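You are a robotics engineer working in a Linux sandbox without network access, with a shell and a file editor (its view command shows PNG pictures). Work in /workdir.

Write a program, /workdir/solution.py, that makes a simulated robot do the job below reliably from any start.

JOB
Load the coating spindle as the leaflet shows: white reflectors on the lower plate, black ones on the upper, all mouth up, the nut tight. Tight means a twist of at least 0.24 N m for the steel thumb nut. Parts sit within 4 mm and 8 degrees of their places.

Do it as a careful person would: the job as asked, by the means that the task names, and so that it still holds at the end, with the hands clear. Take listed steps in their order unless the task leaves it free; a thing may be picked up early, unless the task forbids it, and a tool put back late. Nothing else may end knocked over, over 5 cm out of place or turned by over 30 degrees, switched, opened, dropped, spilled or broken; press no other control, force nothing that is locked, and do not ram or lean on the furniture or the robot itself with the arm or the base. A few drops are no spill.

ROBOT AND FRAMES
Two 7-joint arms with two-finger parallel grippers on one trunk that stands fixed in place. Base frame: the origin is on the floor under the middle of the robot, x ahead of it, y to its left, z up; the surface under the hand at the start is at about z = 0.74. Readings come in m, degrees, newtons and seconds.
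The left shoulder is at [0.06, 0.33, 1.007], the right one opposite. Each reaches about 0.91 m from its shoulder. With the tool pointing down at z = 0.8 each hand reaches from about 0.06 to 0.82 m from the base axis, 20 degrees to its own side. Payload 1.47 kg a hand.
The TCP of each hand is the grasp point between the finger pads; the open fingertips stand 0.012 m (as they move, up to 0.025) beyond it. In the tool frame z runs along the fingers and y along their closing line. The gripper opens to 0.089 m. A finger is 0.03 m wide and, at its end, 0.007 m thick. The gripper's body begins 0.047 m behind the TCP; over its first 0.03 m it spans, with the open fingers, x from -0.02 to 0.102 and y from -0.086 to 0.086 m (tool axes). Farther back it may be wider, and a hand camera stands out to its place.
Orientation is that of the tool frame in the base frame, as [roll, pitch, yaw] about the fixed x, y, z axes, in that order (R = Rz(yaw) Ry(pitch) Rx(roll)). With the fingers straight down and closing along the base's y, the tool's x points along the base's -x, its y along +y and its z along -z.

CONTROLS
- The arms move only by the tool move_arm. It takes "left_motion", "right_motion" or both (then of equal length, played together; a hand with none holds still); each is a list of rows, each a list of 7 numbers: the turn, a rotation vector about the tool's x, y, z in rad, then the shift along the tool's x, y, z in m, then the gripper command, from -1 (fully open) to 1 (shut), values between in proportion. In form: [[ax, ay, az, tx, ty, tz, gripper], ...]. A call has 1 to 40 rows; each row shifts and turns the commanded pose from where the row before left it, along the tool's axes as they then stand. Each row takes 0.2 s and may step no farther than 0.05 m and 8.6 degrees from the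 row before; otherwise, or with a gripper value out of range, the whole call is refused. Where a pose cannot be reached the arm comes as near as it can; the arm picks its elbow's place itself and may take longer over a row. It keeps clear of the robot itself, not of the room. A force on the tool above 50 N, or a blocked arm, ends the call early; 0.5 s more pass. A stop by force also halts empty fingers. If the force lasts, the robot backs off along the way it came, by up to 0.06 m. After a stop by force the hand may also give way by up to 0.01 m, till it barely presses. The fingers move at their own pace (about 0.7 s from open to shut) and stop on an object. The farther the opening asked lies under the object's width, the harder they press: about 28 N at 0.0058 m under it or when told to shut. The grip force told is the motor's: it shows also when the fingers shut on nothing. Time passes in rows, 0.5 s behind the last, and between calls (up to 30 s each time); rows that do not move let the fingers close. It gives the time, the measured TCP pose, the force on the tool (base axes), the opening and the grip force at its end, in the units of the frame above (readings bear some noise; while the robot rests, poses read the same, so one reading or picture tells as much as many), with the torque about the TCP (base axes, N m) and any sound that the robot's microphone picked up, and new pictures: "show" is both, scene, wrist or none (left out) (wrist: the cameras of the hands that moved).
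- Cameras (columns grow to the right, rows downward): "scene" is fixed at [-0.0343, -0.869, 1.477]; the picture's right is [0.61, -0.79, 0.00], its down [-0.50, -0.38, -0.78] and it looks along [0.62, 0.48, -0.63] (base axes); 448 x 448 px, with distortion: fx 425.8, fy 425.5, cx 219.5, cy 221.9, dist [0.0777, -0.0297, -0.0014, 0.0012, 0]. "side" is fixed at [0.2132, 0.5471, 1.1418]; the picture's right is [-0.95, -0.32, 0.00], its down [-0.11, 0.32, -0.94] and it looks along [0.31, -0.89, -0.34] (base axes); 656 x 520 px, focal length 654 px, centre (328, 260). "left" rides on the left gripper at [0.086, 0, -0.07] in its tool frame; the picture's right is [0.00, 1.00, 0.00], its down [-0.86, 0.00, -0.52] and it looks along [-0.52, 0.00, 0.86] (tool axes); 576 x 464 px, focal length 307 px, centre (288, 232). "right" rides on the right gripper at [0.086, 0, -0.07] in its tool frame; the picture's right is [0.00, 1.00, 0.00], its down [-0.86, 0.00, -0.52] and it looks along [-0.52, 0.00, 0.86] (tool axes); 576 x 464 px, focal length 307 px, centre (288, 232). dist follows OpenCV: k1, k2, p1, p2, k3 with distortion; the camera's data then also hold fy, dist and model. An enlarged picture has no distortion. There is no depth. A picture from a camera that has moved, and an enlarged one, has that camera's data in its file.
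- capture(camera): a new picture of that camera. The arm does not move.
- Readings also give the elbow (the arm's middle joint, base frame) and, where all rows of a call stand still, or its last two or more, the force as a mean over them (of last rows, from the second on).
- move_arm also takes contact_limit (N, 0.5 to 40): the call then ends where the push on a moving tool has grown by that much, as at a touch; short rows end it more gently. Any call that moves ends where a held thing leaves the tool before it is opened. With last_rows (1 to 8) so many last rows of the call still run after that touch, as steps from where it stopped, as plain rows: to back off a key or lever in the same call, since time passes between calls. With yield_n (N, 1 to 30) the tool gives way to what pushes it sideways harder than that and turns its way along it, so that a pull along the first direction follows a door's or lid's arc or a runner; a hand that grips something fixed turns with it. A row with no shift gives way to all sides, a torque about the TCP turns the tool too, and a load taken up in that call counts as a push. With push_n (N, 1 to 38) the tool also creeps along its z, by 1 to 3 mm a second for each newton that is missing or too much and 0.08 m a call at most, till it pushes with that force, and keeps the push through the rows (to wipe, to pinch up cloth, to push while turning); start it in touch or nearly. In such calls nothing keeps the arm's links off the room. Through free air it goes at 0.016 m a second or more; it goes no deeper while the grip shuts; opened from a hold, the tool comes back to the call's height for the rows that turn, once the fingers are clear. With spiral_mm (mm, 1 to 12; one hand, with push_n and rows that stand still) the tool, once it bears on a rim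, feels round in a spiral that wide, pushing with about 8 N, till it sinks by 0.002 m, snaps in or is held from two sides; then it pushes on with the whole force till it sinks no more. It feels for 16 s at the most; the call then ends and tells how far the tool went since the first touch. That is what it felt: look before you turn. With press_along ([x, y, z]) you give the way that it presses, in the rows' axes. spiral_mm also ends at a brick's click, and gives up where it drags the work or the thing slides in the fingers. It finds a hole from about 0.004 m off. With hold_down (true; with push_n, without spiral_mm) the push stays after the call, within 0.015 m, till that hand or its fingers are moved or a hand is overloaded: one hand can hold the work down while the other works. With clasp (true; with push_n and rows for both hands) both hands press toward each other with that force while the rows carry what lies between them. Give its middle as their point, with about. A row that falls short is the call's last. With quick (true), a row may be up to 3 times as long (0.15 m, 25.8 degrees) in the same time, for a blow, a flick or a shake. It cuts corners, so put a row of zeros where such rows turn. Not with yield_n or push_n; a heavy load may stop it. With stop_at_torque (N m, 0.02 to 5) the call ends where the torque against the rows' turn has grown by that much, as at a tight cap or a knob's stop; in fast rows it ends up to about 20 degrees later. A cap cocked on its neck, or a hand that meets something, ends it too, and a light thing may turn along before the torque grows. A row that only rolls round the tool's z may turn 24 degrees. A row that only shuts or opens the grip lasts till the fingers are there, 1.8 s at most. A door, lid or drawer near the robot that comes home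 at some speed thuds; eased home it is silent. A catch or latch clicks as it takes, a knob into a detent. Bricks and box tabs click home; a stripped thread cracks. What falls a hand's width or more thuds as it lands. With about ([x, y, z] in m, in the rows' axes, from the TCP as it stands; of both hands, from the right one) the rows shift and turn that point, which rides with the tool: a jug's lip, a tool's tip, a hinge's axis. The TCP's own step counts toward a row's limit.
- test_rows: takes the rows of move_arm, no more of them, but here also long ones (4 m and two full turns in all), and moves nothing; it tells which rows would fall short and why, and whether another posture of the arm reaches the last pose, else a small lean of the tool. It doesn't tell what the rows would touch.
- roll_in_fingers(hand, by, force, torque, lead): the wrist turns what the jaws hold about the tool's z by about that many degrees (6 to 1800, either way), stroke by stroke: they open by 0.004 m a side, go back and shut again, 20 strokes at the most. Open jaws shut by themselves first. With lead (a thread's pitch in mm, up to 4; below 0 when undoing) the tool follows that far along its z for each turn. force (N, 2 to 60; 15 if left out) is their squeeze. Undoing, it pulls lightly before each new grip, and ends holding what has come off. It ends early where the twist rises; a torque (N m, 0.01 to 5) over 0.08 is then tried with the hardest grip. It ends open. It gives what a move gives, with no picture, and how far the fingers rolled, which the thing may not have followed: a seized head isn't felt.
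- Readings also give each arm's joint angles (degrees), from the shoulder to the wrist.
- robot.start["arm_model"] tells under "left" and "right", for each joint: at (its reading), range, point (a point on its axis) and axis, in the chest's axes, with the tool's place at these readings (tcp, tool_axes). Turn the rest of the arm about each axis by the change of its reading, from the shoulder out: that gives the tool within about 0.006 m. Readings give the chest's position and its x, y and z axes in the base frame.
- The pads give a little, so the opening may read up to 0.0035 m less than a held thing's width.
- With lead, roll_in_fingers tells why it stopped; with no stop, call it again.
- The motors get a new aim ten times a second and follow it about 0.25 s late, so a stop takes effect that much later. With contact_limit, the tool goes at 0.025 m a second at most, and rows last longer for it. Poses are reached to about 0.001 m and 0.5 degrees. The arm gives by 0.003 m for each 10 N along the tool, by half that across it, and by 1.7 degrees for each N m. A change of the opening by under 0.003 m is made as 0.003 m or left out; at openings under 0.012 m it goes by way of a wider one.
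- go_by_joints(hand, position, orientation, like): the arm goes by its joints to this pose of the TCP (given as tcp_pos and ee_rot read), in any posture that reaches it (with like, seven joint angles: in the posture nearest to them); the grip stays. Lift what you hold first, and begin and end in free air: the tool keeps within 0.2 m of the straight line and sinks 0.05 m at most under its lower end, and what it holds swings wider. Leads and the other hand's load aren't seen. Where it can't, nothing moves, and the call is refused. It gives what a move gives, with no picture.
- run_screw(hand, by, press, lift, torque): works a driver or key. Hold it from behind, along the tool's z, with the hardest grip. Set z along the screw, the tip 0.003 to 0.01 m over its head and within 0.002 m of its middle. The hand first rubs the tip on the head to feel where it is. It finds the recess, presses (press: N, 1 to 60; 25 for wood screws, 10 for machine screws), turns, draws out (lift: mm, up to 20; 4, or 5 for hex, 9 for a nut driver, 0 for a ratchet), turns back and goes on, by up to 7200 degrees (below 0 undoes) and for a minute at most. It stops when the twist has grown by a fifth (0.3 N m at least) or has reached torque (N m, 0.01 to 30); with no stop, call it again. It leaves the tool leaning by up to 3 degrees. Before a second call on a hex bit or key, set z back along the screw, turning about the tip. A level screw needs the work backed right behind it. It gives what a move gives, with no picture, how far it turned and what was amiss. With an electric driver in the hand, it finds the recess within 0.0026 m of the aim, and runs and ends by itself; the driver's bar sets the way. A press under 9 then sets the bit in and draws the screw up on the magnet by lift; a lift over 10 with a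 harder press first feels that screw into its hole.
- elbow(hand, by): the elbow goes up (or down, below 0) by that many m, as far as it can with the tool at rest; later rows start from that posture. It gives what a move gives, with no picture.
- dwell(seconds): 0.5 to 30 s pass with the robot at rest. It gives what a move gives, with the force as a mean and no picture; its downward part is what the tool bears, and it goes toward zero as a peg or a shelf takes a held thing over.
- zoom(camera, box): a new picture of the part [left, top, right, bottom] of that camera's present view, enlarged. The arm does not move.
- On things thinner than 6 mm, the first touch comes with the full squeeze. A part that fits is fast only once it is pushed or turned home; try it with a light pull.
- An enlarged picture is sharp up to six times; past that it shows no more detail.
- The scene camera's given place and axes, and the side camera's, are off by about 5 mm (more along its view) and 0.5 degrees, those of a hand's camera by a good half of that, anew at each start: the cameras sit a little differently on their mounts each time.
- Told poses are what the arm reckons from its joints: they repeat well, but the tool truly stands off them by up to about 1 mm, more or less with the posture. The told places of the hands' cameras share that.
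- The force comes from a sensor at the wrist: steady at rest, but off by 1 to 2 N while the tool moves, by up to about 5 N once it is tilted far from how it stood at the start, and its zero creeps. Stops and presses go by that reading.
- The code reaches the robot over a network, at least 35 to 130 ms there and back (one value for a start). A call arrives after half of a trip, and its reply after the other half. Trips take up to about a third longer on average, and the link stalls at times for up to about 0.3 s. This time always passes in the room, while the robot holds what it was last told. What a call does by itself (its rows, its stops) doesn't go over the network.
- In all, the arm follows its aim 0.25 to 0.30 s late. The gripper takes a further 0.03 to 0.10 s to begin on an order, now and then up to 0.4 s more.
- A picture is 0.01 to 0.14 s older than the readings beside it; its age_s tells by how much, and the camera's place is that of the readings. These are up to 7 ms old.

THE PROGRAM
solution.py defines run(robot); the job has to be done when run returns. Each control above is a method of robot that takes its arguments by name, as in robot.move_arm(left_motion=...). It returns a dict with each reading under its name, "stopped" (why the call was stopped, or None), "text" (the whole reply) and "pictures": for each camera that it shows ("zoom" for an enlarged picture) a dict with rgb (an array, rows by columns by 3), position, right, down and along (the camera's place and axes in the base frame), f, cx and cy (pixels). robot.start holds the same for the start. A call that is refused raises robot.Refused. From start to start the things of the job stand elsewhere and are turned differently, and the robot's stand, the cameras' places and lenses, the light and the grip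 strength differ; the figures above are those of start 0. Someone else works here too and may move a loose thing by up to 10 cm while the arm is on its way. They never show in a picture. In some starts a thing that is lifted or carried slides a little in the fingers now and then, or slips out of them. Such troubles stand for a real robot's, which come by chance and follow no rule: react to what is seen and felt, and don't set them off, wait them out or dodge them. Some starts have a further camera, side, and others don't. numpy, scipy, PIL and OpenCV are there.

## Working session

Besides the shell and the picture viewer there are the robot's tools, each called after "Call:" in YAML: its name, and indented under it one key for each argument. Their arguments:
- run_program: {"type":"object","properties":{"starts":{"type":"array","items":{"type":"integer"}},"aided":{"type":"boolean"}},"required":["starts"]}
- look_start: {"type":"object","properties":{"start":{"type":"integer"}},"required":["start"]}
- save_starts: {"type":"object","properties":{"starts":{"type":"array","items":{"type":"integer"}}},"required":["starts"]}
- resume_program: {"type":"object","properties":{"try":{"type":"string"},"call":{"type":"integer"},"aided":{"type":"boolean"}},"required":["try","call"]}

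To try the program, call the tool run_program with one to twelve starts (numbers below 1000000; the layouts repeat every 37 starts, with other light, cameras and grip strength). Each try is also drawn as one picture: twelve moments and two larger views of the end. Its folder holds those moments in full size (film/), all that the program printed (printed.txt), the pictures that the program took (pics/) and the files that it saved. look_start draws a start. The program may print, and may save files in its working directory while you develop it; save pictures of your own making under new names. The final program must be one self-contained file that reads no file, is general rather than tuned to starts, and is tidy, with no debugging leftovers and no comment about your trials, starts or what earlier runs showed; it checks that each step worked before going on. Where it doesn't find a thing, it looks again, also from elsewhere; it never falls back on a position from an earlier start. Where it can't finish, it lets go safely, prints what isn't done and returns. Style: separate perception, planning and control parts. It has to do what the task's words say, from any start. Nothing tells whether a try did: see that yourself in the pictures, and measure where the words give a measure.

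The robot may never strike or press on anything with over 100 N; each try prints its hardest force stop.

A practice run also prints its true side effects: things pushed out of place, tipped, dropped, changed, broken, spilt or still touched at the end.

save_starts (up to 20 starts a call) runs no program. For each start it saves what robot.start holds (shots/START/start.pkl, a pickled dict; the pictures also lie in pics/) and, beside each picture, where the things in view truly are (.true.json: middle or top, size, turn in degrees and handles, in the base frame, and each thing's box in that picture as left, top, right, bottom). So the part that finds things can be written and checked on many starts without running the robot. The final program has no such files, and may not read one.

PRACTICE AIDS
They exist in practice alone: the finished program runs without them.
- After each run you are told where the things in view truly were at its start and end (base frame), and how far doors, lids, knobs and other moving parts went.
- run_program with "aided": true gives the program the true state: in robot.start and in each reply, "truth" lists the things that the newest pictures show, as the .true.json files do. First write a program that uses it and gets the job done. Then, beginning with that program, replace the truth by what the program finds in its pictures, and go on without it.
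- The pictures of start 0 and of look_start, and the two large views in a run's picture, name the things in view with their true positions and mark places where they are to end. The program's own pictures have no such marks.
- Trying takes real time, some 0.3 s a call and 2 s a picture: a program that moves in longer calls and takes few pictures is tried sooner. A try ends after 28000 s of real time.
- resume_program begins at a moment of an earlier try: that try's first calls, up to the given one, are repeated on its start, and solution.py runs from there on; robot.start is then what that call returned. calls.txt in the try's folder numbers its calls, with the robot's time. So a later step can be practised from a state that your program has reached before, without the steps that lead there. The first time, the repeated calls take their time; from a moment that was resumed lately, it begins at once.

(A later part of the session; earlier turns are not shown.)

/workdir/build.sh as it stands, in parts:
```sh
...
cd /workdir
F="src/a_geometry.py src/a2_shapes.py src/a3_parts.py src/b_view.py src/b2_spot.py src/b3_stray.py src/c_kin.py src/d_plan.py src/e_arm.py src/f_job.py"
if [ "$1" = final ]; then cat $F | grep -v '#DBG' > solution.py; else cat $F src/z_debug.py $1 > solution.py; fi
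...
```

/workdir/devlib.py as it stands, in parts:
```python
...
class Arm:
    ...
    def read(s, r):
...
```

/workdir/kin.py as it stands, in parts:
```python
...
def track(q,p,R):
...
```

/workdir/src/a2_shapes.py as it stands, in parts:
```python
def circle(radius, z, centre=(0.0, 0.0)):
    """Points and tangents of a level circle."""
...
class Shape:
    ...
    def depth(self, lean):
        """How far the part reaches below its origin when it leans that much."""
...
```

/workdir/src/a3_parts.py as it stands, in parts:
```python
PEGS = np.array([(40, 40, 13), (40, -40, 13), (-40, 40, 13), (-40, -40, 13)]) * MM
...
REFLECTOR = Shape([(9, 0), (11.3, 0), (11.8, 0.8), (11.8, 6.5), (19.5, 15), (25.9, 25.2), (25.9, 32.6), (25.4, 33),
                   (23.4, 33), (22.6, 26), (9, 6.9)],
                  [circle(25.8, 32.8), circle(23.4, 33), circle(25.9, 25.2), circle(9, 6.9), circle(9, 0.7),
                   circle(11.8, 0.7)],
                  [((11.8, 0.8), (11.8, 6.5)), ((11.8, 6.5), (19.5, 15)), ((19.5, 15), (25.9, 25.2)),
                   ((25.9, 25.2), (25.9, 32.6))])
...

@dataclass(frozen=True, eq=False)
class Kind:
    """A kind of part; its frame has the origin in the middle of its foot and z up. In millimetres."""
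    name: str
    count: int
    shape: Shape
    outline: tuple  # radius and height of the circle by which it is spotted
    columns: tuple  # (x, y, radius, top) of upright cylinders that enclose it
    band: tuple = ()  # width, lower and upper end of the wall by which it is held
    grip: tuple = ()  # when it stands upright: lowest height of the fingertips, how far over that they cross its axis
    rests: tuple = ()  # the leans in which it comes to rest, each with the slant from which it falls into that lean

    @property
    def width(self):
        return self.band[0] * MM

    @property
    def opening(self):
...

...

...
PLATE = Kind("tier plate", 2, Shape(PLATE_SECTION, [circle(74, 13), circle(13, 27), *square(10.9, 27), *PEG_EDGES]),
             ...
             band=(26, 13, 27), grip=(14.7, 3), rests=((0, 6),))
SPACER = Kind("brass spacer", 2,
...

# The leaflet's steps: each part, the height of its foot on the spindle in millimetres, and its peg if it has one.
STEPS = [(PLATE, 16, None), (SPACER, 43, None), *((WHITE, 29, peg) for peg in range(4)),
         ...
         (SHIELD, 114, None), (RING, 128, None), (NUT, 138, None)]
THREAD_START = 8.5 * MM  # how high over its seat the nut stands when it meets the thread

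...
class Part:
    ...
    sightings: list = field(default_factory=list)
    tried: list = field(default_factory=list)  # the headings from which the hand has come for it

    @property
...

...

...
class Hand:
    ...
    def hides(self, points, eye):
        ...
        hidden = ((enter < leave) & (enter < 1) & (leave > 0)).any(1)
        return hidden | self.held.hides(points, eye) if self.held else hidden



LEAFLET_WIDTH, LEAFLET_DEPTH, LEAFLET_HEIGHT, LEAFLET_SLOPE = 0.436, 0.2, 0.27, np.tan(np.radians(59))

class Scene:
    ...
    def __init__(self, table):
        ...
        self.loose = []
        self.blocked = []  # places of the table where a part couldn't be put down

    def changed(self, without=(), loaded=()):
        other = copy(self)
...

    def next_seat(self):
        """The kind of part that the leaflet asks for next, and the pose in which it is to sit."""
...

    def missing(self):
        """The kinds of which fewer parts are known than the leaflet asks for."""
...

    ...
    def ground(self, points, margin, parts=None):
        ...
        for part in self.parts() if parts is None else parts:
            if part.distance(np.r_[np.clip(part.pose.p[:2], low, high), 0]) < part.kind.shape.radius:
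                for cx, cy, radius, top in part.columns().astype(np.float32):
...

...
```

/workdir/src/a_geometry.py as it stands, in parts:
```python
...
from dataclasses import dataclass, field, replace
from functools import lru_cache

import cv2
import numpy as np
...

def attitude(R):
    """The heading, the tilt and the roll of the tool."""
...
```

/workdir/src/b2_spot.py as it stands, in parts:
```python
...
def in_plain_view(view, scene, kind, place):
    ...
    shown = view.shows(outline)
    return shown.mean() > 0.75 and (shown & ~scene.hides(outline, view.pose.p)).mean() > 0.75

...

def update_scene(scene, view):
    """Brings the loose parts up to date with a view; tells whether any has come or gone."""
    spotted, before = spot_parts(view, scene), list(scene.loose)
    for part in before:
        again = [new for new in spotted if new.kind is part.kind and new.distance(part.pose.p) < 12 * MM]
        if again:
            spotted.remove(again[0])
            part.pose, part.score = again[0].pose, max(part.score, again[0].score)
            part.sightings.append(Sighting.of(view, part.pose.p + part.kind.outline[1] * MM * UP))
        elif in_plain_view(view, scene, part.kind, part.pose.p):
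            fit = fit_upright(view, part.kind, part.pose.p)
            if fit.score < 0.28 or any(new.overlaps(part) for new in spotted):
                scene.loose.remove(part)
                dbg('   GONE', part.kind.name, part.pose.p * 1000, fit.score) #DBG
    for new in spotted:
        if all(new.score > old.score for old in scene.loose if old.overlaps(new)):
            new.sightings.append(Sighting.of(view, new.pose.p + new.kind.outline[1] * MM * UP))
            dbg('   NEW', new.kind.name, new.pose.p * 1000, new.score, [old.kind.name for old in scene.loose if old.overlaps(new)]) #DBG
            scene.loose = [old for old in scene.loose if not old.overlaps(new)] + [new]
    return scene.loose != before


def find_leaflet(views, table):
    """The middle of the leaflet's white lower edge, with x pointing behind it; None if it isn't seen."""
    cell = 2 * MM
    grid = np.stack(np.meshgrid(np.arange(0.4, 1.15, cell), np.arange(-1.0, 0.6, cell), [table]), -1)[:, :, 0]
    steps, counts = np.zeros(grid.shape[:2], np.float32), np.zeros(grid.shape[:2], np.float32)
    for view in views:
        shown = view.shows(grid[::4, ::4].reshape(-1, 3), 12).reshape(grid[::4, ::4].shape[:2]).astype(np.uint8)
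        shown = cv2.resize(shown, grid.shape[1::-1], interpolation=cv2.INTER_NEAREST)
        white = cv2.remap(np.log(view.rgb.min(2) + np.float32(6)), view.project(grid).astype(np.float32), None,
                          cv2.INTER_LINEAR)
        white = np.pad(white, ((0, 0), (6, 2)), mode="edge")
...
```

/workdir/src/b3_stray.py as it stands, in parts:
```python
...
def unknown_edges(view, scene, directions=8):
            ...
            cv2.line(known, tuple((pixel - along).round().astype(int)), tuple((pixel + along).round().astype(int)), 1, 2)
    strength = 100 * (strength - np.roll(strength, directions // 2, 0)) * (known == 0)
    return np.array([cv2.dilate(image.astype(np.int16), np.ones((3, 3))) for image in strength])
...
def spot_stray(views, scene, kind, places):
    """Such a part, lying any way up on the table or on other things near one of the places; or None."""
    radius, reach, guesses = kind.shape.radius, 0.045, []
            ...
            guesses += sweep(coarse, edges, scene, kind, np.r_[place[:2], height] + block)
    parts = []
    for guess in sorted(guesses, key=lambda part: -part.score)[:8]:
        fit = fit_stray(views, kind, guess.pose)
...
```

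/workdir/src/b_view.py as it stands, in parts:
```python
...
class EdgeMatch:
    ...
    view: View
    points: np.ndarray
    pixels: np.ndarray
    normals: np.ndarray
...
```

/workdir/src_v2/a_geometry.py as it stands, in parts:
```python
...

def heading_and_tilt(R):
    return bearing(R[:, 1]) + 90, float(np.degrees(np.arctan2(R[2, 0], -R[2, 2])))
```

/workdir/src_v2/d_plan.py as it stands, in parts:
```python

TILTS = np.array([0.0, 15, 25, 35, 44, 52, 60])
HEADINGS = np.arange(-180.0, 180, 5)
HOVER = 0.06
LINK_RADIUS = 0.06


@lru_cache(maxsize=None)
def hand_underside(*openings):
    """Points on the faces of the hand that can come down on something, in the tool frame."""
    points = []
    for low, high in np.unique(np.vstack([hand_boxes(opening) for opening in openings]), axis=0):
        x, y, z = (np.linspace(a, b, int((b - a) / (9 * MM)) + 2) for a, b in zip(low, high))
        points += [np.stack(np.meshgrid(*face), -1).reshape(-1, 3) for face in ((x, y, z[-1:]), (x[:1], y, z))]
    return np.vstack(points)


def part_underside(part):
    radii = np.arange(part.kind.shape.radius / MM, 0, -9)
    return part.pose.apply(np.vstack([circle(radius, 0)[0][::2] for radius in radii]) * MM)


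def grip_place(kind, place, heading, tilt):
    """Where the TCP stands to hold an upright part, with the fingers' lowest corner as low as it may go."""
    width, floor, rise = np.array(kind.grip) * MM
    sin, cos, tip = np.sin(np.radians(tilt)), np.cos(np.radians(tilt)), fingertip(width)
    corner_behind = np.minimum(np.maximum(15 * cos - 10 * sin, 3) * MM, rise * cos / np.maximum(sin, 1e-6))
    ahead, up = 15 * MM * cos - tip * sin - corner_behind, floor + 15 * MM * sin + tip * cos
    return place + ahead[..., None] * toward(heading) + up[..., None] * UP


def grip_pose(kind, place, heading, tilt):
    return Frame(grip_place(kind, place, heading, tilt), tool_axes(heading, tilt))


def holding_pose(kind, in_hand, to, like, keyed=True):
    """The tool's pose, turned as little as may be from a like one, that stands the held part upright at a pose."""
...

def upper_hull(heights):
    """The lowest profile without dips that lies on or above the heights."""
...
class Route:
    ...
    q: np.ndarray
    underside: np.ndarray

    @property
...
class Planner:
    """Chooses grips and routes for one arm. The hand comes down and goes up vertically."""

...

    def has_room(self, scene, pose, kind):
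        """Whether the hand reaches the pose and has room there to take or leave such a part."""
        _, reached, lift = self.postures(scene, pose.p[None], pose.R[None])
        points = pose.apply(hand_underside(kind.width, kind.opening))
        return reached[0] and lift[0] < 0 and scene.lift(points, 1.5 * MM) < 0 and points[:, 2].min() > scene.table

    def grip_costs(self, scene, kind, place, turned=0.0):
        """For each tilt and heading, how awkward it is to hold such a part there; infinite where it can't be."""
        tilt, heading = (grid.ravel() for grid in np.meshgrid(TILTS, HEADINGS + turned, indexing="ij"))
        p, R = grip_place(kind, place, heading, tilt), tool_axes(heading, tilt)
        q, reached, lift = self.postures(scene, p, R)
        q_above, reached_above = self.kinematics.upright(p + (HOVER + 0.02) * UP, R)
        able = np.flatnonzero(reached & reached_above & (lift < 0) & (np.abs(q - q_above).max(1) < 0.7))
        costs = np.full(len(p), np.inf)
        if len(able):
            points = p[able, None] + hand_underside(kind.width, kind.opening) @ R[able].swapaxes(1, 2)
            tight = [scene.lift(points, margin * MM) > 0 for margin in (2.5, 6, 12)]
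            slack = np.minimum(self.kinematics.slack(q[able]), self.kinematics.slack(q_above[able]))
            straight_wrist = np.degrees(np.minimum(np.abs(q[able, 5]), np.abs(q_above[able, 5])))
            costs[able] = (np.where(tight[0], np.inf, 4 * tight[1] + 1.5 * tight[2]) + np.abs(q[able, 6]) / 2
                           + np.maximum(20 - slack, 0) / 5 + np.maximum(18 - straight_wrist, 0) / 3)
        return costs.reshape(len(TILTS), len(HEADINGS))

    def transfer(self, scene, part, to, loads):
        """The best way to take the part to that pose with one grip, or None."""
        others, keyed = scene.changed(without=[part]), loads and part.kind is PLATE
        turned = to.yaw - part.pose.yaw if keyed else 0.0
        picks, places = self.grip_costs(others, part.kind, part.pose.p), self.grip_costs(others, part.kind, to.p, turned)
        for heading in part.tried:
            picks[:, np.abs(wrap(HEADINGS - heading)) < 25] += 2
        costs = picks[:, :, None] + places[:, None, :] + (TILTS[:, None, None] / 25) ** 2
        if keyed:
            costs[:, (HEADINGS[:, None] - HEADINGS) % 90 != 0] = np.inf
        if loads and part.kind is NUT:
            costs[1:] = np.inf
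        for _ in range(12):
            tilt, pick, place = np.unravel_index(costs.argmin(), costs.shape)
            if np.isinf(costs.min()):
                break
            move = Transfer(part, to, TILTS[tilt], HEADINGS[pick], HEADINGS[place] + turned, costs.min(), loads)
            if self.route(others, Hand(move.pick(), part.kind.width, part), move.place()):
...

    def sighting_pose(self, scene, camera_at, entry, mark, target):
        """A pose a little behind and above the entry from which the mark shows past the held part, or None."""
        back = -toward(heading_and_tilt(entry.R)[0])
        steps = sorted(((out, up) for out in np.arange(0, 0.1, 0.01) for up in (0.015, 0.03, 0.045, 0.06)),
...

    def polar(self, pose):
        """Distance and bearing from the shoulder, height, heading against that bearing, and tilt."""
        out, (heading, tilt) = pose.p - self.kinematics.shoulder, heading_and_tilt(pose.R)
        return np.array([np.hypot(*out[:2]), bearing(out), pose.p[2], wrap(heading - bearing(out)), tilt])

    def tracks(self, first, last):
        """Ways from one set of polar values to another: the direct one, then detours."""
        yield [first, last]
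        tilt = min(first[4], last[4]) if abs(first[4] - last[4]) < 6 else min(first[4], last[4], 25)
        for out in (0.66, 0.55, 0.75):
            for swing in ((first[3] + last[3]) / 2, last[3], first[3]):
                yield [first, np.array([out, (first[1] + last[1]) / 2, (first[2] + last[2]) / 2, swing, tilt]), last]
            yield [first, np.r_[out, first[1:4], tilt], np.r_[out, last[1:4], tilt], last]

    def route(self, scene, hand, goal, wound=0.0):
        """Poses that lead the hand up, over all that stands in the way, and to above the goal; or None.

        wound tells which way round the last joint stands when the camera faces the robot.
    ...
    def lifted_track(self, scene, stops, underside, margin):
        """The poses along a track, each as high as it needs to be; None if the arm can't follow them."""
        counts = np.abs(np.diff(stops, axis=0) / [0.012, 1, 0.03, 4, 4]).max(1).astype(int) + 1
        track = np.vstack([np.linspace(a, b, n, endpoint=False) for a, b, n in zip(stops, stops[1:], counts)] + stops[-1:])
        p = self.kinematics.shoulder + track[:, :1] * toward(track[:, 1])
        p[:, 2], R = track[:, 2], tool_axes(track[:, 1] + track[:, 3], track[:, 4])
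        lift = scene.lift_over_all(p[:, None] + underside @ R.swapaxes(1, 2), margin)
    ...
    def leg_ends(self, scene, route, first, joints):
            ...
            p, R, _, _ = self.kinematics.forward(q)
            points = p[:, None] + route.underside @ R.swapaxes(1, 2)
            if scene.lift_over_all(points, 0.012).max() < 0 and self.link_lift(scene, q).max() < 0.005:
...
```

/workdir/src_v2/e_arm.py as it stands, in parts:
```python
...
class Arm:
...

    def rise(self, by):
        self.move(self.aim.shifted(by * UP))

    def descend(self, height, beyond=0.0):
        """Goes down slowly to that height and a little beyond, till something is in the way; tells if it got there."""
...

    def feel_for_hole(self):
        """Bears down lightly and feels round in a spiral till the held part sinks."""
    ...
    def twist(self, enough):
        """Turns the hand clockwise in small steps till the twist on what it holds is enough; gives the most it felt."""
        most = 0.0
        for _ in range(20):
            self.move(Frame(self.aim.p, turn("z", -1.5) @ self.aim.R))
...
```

```bash
cd /workdir; python3 - <<'E'
from sub import *
# ---------------- parts / scene
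P='src/a3_parts.py'
between(P,"# The leaflet's steps","THREAD_START",'''# The leaflet's steps: each part, and the height of its foot on the spindle in millimetres.
STEPS = [(PLATE, 16), (SPACER, 43), *[(WHITE, 29)] * 4, (PLATE, 65), (SPACER, 92), *[(BLACK, 78)] * 4,
         (SHIELD, 114), (RING, 128), (NUT, 138)]
''')
sub(P,'''    tried: list = field(default_factory=list)  # the headings from which the hand has come for it
''','''    sure: bool = False  # whether it is known which way up it lies
''')
sub(P,'''    @property
    def bottom(self):
        return self.pose.p[2] - self.kind.shape.depth(self.pose.lean)

''','')
sub(P,'''        self.blocked = []  # places of the table where a part couldn't be put down
''','''        self.blocked = []  # places of the table where a part couldn't be put down
        self.failed_grips = []
''')
between(P,"    def next_seat(self):","    def missing(self):",'''    def remove(self, part):
        (self.loose if part in self.loose else self.loaded).remove(part)

    def stands_on_table(self, pose):
        return pose.lean < 5 and pose.p[2] < self.table + 4 * MM

    def strays(self):
        """The loose parts that lie tipped over, or on other things."""
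        return [part for part in self.loose if not self.stands_on_table(part.pose)]

    def open_seats(self):
        """The kind of part that the leaflet asks for next, and the poses in which it may sit."""
        kind, height = STEPS[len(self.loaded)]
        if kind.shape is not REFLECTOR:
            return kind, [self.spindle.pose.shifted(height * MM * UP)]
        pegs = [part for part in self.loaded if part.kind is PLATE][-1].pose.apply(PEGS)
        return kind, [Frame(peg) for peg in pegs if all(np.linalg.norm(part.pose.p - peg) > 0.01 for part in self.loaded)]

    def open_tier(self):
        """The seated reflectors that nothing covers yet."""
        return [part for part in self.loaded if part.kind.shape is REFLECTOR and part.kind is self.loaded[-1].kind]

''')
sub(P,'''        return hidden | self.held.hides(points, eye) if self.held else hidden



''','''        return hidden | self.held.hides(points, eye) if self.held else hidden


''')
sub(P,'''            if part.distance(np.r_[np.clip(part.pose.p[:2], low, high), 0]) < part.kind.shape.radius:''',
'''            if part.distance(np.r_[np.clip(part.middle[:2], low, high), 0]) < 1.4 * part.kind.shape.radius:''')

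# ---------------- spotting
B='src/b2_spot.py'
between(B,"def update_scene","def find_leaflet",'''def update_scene(scene, view):
    """Brings the parts that stand on the table up to date with a view."""
    strays = scene.strays()
    spotted = [new for new in spot_parts(view, scene) if not any(new.overlaps(stray) for stray in strays)]
    for part in scene.changed(without=strays).loose:
        again = [new for new in spotted if new.kind is part.kind and new.distance(part.pose.p) < 12 * MM]
        if again:
            spotted.remove(again[0])
            part.pose, part.score = again[0].pose, max(part.score, again[0].score)
            part.sightings.append(Sighting.of(view, part.pose.p + part.kind.outline[1] * MM * UP))
        elif in_plain_view(view, scene, part.kind, part.pose.p):
            fit = fit_upright(view, part.kind, part.pose.p)
            if fit.score < 0.28 or any(new.overlaps(part) for new in spotted):
                scene.remove(part)
                dbg('   GONE', part.kind.name, part.pose.p * 1000, fit.score) #DBG
    for new in spotted:
        if all(new.score > old.score for old in scene.loose if old.overlaps(new)):
            new.sightings.append(Sighting.of(view, new.pose.p + new.kind.outline[1] * MM * UP))
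            dbg('   NEW', new.kind.name, new.pose.p * 1000, new.score, [old.kind.name for old in scene.loose if old.overlaps(new)]) #DBG
            scene.loose = [old for old in scene.loose if not old.overlaps(new)] + [new]


def find_seated(view, kind, seat):
    """The part of that kind, if the view shows one on that seat."""
    fit = fit_upright(view, kind, seat.p)
    dbg_view(view, "seated " + kind.name, [(kind.shape, fit.pose, (0, 0, 255))]) #DBG
    dbg("   seated", rel(fit.pose, seat)[:3], fit.pose.yaw, fit.score, fit.seen) #DBG
    seated = fit.score > 0.33 and fit.seen > 40 and np.linalg.norm(fit.pose.p - seat.p) < 3 * MM
    return Part(kind, fit.pose) if seated else None


''')
sub(B,'''(shown & ~scene.hides(outline, view.pose.p)).mean() > 0.75''','''(shown & ~scene.hides(outline, view.pose.p, scene.fixtures() + scene.strays())).mean() > 0.75''')

S='src/b3_stray.py'
sub(S,'''    strength = 100 * (''','''    if scene.leaflet:
        corners = [(x, side * (LEAFLET_WIDTH / 2 + 0.01), z) for side in (-1, 1)
                   for x, z in ((-0.01, 0), (LEAFLET_DEPTH, 0), (LEAFLET_DEPTH / 2, LEAFLET_DEPTH / 2 * LEAFLET_SLOPE))]
        cv2.fillConvexPoly(known, cv2.convexHull(view.project(scene.leaflet.apply(corners)).astype(np.int32)), 1)
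    strength = 100 * (''')
between(S,"    parts = []\n    for guess in sorted",None,'''    best, found = 0.0, None
    for guess in sorted(guesses, key=lambda part: -part.score)[:8]:
        fit = fit_stray(views, kind, guess.pose)
        part = Part(kind, fit.pose, guess.score, sure=True)
        dbg("      stray", kind.name, guess.score, part.middle * 1000, part.pose.lean, bearing(part.pose.R[:, 2]), fit.score) #DBG
        known = any(np.linalg.norm(other.middle - part.middle) < 8 * MM for other in scene.parts())
        if fit.score > 0.27 and guess.score + fit.score > best and not known and has_colour(views[0], kind, fit.pose):
            best, found = guess.score + fit.score, part
    if found and kind.reversible and found.pose.lean > 90:
        found.pose = found.pose @ Frame(kind.shape.height * UP, turn("y", 180))
    return found
''')
sub(S,'"""Such a part, lying any way up on the table or on other things near one of the places; or None."""','"""What looks most like such a part, any way up on the table or on other things near the places; or None."""')

# ---------------- planner
D='src/d_plan.py'
between(D,"TILTS = ","def grip_place",'''TILTS = np.array([0.0, 15, 25, 35, 44, 52, 60])
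RELEASE_TILTS = np.arange(-35.0, 61, 5)
HEADINGS = np.arange(-180.0, 180, 5)
HOVER = 0.06
LINK_RADIUS = 0.06


@lru_cache(maxsize=None)
def hand_points(*openings):
    """Points all over the hand at these openings, but for its back and its inside; in the tool frame."""
    boxes, points = np.unique(np.vstack([hand_boxes(opening) for opening in openings]), axis=0), []
    for low, high in boxes:
        x, y, z = (np.linspace(a, b, int((b - a) / (9 * MM)) + 2) for a, b in zip(low, high))
        faces = (x, y, z[-1:]), (x[[0, -1]], y, z[:-1]), (x[1:-1], y[[0, -1]], z[:-1])
        points += [np.stack(np.meshgrid(*face), -1).reshape(-1, 3) for face in faces]
    points = np.vstack(points)
    inside = ((points[:, None] > boxes[:, 0] + MM / 2) & (points[:, None] < boxes[:, 1] - MM / 2)).all(2).any(1)
    return points[~inside]


def part_points(part):
    """Points on the two ends of a cylinder round the part."""
    radii, heights = np.arange(part.kind.shape.radius / MM, 0, -9), (0, part.kind.shape.height / MM)
    return part.pose.apply(np.vstack([circle(radius, z)[0][::2] for radius in radii for z in heights]) * MM)


def way_up(pose):
    """The steepest way along the finger pads, per metre of height: open fingers come and go by it."""
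    way = UP - pose.R[2, 1] * pose.R[:, 1]
    return way / way[2]


''')
sub(D,"    width, floor, rise = np.array(kind.grip) * MM\n","    floor, rise = np.array(kind.grip) * MM\n")
sub(D,"np.cos(np.radians(tilt)), fingertip(width)","np.cos(np.radians(tilt)), fingertip(kind.width)")
between(D,"def holding_pose","def upper_hull",'''def holding_pose(kind, in_hand, seat, like):
    """The tool's pose, turned as little as may be from a like one, that stands the held part on its seat."""
    yaw = (like @ in_hand).yaw
    if kind is PLATE:
        yaw -= wrap(yaw - seat.yaw, 90)
    return Frame(seat.p, turn("z", yaw)) @ in_hand.inverse()


def releases(kind, in_hand):
    """For each tilt of the hand, how poor a way it is to let the part go over the table, and the TCP's height then.

    The best is one from which the part falls upright; next come those that leave it least tipped.
    """
    ups = tool_axes(0, RELEASE_TILTS)[:, 2]
    lean = np.degrees(np.arccos(np.clip(ups @ in_hand.R[:, 2], -1, 1)))
    part_depth = kind.shape.depth(lean) - ups @ in_hand.p
    height = np.maximum(part_depth, 2 * MM - (hand_points(kind.width, kind.opening) @ ups.T).min(0))
    lean = np.minimum(lean, 180 - lean) if kind.reversible else lean
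    costs = [np.where(np.abs(lean - rest) < slant, 12 * rank + 4 * ((lean - rest) / slant) ** 2, np.inf)
             for rank, (rest, slant) in enumerate(kind.rests)]
    drop = (height - part_depth) / MM
    return np.min(costs, axis=0) + np.where(drop < 8, drop / 2, np.inf) + (RELEASE_TILTS / 45) ** 2, height


@lru_cache(maxsize=None)
def any_grips(kind):
    """Grips on the part's wall from above, the side and below, in the part's frame: places, axes and costs."""
    tip, grips = fingertip(kind.width), []
    wall = np.arange(kind.band[1], kind.band[2] + 0.1, 0.5)[:, None] * MM * UP
    for tilt, aside, deep in product(range(-175, 181, 5), (0, -7, 7, -11, 11), (13, 8, 4, 1, -2)):
        R = tool_axes(0, tilt)
        pose = Frame(kind.pinch - R @ [aside * MM, 0, tip - deep * MM], R)
        x, _, z = pose.local(wall).T
        hold = np.sort(np.minimum(15 * MM - np.abs(x), tip - z))[-8] / MM
        x, y, z = pose.apply(hand_points(kind.width, kind.opening)).T / MM
        clear = not any(((np.hypot(x - cx, y - cy) < radius - 0.5) & (z > -2) & (z < top + 1.5)).any()
                        for cx, cy, radius, top in kind.columns)
        if hold > 1.5 and clear:
            grips.append((pose.p, R, 0.7 * max(7 - hold, 0) + releases(kind, pose.inverse())[0].min()))
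    return [np.array(each) for each in zip(*grips)]


''')
between(D,"@dataclass\nclass Transfer","@dataclass\nclass Route",'''@dataclass
class Transfer:
    """Takes a part with one grip from the tool's pose pick to place: to its seat, or else to the table."""
    part: Part
    pick: Frame
    place: Frame
    cost: float
    seat: Frame = None


''')
sub(D,"    underside: np.ndarray\n","    points: np.ndarray\n")
sub(D,'"""Chooses grips and routes for one arm. The hand comes down and goes up vertically."""','"""Chooses grips and routes for one arm."""')
between(D,"    def has_room","    def sighting_pose",'''    def has_room(self, scene, pose, kind):
        """Whether the hand reaches the pose and has room to come there and take or leave such a part."""
        _, reached, lift = self.postures(scene, pose.p[None], pose.R[None])
        points = pose.apply(hand_points(kind.width, kind.opening))
        way = np.linspace(points, points + HOVER * way_up(pose), 8)
        return reached[0] and lift[0] < 0 and scene.lift(way, 1.5 * MM).max() < 0 and points[:, 2].min() > scene.table

    def pose_costs(self, scene, kind, p, R):
        """How awkward it is to take or leave such a part in each of these poses; infinite where it can't be."""
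        q, reached, lift = self.postures(scene, p, R)
        q_above, reached_above = self.kinematics.upright(p + (HOVER + 0.02) * UP, R)
        able = np.flatnonzero(reached & reached_above & (lift < 0) & (np.abs(q - q_above).max(1) < 0.7))
        costs = np.full(len(p), np.inf)
        if len(able):
            points = p[able, None] + hand_points(kind.width, kind.opening) @ R[able].swapaxes(1, 2)
            tight = [scene.lift(points, margin * MM) > 0 for margin in (2.5, 6, 12)]
            slack = np.minimum(self.kinematics.slack(q[able]), self.kinematics.slack(q_above[able]))
            straight_wrist = np.degrees(np.minimum(np.abs(q[able, 5]), np.abs(q_above[able, 5])))
            costs[able] = (np.where(tight[0], np.inf, 4 * tight[1] + 1.5 * tight[2]) + np.abs(q[able, 6]) / 2
                           + np.maximum(20 - slack, 0) / 5 + np.maximum(18 - straight_wrist, 0) / 3)
        for failed in scene.failed_grips:
            costs += 3 * ((np.linalg.norm(p - failed.p, axis=1) < 0.025) & ((R * failed.R).sum((1, 2)) > 2.8))
        return costs

    def grip_costs(self, scene, kind, place, turned=0.0):
        """The same for a part that stands upright at that place, for each tilt and heading."""
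        tilt, heading = (grid.ravel() for grid in np.meshgrid(TILTS, HEADINGS + turned, indexing="ij"))
        costs = self.pose_costs(scene, kind, grip_place(kind, place, heading, tilt), tool_axes(heading, tilt))
        return costs.reshape(len(TILTS), len(HEADINGS))

    def transfer(self, scene, part, to, loads):
        """The best way to carry a standing part to that pose, with the hand's tilt kept; or None."""
        kind, others, keyed = part.kind, scene.changed(without=[part]), loads and part.kind is PLATE
        turned = to.yaw - part.pose.yaw if keyed else 0.0
        picks, places = self.grip_costs(others, kind, part.pose.p), self.grip_costs(others, kind, to.p, turned)
        costs = picks[:, :, None] + places[:, None, :] + (TILTS[:, None, None] / 25) ** 2
        if keyed:
            costs[:, (HEADINGS[:, None] - HEADINGS) % 90 != 0] = np.inf
        if loads and kind is NUT:
            costs[1:] = np.inf
        for _ in range(12):
            tilt, first, last = np.unravel_index(costs.argmin(), costs.shape)
            if np.isinf(costs.min()):
                break
            pick = grip_pose(kind, part.pose.p, HEADINGS[first], TILTS[tilt])
            place = grip_pose(kind, to.p, HEADINGS[last] + turned, TILTS[tilt])
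            if self.route(others, Hand(pick, kind.width, part), place):
                return Transfer(part, pick, place, costs.min(), to if loads else None)
            costs[tilt, max(first - 4, 0):first + 5, max(last - 4, 0):last + 5] += 3
        return None

    def free_spots(self, scene, part, room):
        """Places of the table well within reach and away from the spindle, nearest to the part first.

        Those that have that much room round them come before the others.
        """
        out, swing = np.meshgrid(np.arange(0.38, 0.63, 0.03), np.arange(-50, 51, 3))
        spots = self.kinematics.shoulder + out.reshape(-1, 1) * toward(swing.ravel())
        spots[:, 2] = scene.table
        radius, others = part.kind.shape.radius, scene.changed(without=[part])
        free = (others.ground(spots, max(radius + 0.02, 0.055)) == 0) & (spots[:, 0] > 0.33 + radius)
        for place in [scene.spindle.pose.p] + scene.blocked + [stray.middle for stray in others.strays()]:
            free &= np.linalg.norm((spots - place)[:, :2], axis=1) > radius + 0.15
        costs = np.linalg.norm(spots - part.middle, axis=1) + 0.4 * (others.ground(spots, room) > 0)
        return spots[free][np.argsort(costs[free])]

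    def set_aside(self, scene, part):
        """The best way to take a standing part to a place where it is easy to take again, or None."""
        for spot in self.free_spots(scene, part, 0.0)[:12]:
            move = part.distance(spot) > 0.03 and self.transfer(scene, part, Frame(spot), loads=False)
            if move:
                return move
        return None

    def way_out(self, scene, hand):
        """The best way to put down the part that the hand holds, upright if that can be; or None.

        A part that can only be laid on its side is laid with its top toward the arm, where it is easy to right.
        """
        part, in_hand = hand.held, hand.pose.inverse() @ hand.held.pose
        costs, heights = releases(part.kind, in_hand)
        choices = [i for i in np.argsort(costs)[:4] if np.isfinite(costs[i])]
        for i, spot in product(choices, self.free_spots(scene, part, 0.085)[:32:4]):
            R = tool_axes(HEADINGS, RELEASE_TILTS[i])
            p = spot + heights[i] * UP - R @ in_hand.apply(part.kind.shape.middle) * [1, 1, 0]
            facing_away = R @ in_hand.R[:, 2] @ toward(bearing(spot - self.kinematics.shoulder))
            awkward = self.pose_costs(scene, part.kind, p, R) + 2 * facing_away * (not part.kind.reversible)
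            place = Frame(p[awkward.argmin()], R[awkward.argmin()])
            if np.isfinite(awkward.min()) and self.route(scene, hand, place):
                return Transfer(part, hand.pose, place, costs[i] + awkward.min())
        return None

    def rescue(self, scene, part):
        """The best way to take a part that lies tipped or on other things, and to put it on the table; or None."""
        kind, others = part.kind, scene.changed(without=[part])
        places, axes, costs = any_grips(kind)
        spins = part.pose.R @ turn("z", np.arange(0, 360, 10))
        p, R = (part.pose.p + places @ spins.swapaxes(1, 2)).reshape(-1, 3), (spins[:, None] @ axes).reshape(-1, 3, 3)
        slant, roll = np.degrees(np.arccos(np.clip(-R[:, 2, 2], -1, 1))), np.degrees(np.abs(R[:, 2, 1]))
        costs = np.tile(costs, len(spins)) + (slant / 45) ** 2 + (roll / 18) ** 2
        boxes = np.vstack([hand_boxes(kind.width), hand_boxes(kind.opening)])
        lowest = p[:, 2] + (R[:, 2] @ boxes.mean(1).T - np.abs(R[:, 2]) @ np.ptp(boxes, axis=1).T / 2).min(1)
        able = np.flatnonzero((slant < 62) & (roll < 35) & (lowest > scene.table + 1.4 * MM) & np.isfinite(costs))
        able = able[np.argsort(costs[able])]
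        for some in np.array_split(able, len(able) // 600 + 1) if len(able) else ():
            totals = costs[some] + self.pose_costs(others, kind, p[some], R[some])
            picks = (Frame(p[some[i]], R[some[i]]) for i in np.argsort(totals)[:np.isfinite(totals).sum()])
            for pick in islice((pick for pick in picks if self.has_room(others, pick, kind)), 3):
                if move := self.way_out(others, Hand(pick, kind.width, part)):
                    return move
        return None

    def tidy_up(self, scene):
        """The transfer that rescues a stray part, or else takes the nearest part out of the way of that."""
        strays = scene.strays()
        gaps = {part: min(part.distance(stray.middle) - part.kind.shape.radius for stray in strays)
                for part in scene.changed(without=strays).loose + scene.open_tier()}
        moves = chain((self.rescue(scene, part) for part in strays),
                      (self.set_aside(scene, part) for part in sorted(gaps, key=gaps.get) if gaps[part] < 0.12))
        return next(filter(None, moves), None)

    def next_move(self, scene):
        """The transfer that makes room, or loads the next part, or else brings such a part to a better place."""
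        kind, seats = scene.open_seats()
        parts = [part for part in scene.loose if part.kind is kind]
        for moves in ((self.set_aside(scene, part) for part in self.hemmed_in(scene)),
                      (self.transfer(scene, part, seats[0], loads=True) for part in parts),
                      (self.set_aside(scene, part) for part in parts)):
            if moves := [move for move in moves if move]:
                return min(moves, key=lambda move: move.cost + 10 * move.part.distance(scene.spindle.pose.p))
        return None

    def hemmed_in(self, scene):
        """The loose parts that would be in the way of the load, or out of reach beside it when their turn comes."""
        parts, later = [], scene
        while len(later.loaded) < len(STEPS):
            kind, seats = later.open_seats()
            if all(step[0] is not kind for step in STEPS[len(later.loaded) + 1:]):
                for part in later.loose:
                    gap = part.distance(scene.spindle.pose.p) - part.kind.shape.radius
                    if part.kind is kind and gap < 0.2:
                        costs = self.grip_costs(later.changed(without=[part]), kind, part.pose.p)
                        if gap < 0.086 or not np.isfinite(costs).any():
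                            parts.append(part)
                later = later.changed(without=[part for part in later.loose if part.kind is kind])
            later = later.changed(loaded=[Part(kind, seats[0])])
        return parts

''')
s=open(D).read()
s=s.replace('hand_underside','hand_points').replace('part_underside','part_points').replace('heading_and_tilt(entry.R)','attitude(entry.R)').replace('route.underside','route.points').replace('underside','points')
open(D,'w').write(s)
between(D,"    def polar","    def route",'''    def polar(self, pose):
        """Distance and bearing from the shoulder, height, heading against that bearing, tilt and roll."""
        out, (heading, tilt, roll) = pose.p - self.kinematics.shoulder, attitude(pose.R)
        return np.array([np.hypot(*out[:2]), bearing(out), pose.p[2], wrap(heading - bearing(out)), tilt, roll])

    def tracks(self, first, last):
        """Ways from one set of polar values to another: the direct one, then detours."""
        yield [first, last]
        tilt, middle = min(first[4], last[4]), (first + last) / 2
        if abs(first[4] - last[4]) > 6:
            tilt = np.clip(tilt, 0, 25)
        for out in (0.66, 0.55, 0.75):
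            for swing in (middle[3], last[3], first[3]):
                yield [first, np.r_[out, middle[1:3], swing, tilt, 0], last]
            yield [first, np.r_[out, first[1:4], tilt, 0], np.r_[out, last[1:4], tilt, 0], last]

''')
sub(D,"[0.012, 1, 0.03, 4, 4]","[0.012, 1, 0.03, 4, 4, 4]")
sub(D,"track[:, 1] + track[:, 3], track[:, 4])","track[:, 1] + track[:, 3], track[:, 4], track[:, 5])")
sub('src/a_geometry.py',"from functools import lru_cache\n","from functools import lru_cache\nfrom itertools import chain, islice, product\n")

# ---------------- arm
A='src/e_arm.py'
s=open(A).read().replace('hand_underside','hand_points').replace('heading_and_tilt','attitude'); open(A,'w').write(s)
between(A,"    def descend","    def feel_for_hole",'''    def descend(self, height, beyond=0.0, way=UP):
        """Goes down slowly to that height and a little beyond, till something is in the way; tells if it got there."""
        before = np.inf
        while self.pose.p[2] < before - MM:
            before = self.pose.p[2]
            goal = self.aim.shifted((height - beyond - self.aim.p[2]) * way)
            touched = self.play(goal, 0.005, contact_limit=6)
            dbg("   descend", bool(touched), (self.pose.p - goal.p - beyond * UP) * 1000, _LAST["ft_force"], _LAST["grip_force"], self.opening * 1000) #DBG
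            if self.pose.p[2] < height + 1.5 * MM:
                return True
        return False

''')
sub(A,'''    def rise(self, by):
        self.move(self.aim.shifted(by * UP))
''','''    def rise(self, by):
        """Goes straight up; empty fingers leave along their pads."""
        self.move(self.aim.shifted(by * (UP if self.kind else way_up(self.aim))))
''')
sub(A,'''        most = 0.0
''','''        most, self.order = 0.0, 1.0
''')
E
grep -n "points" src/d_plan.py | sed -n 30,60p
```

```text
(no output)
```

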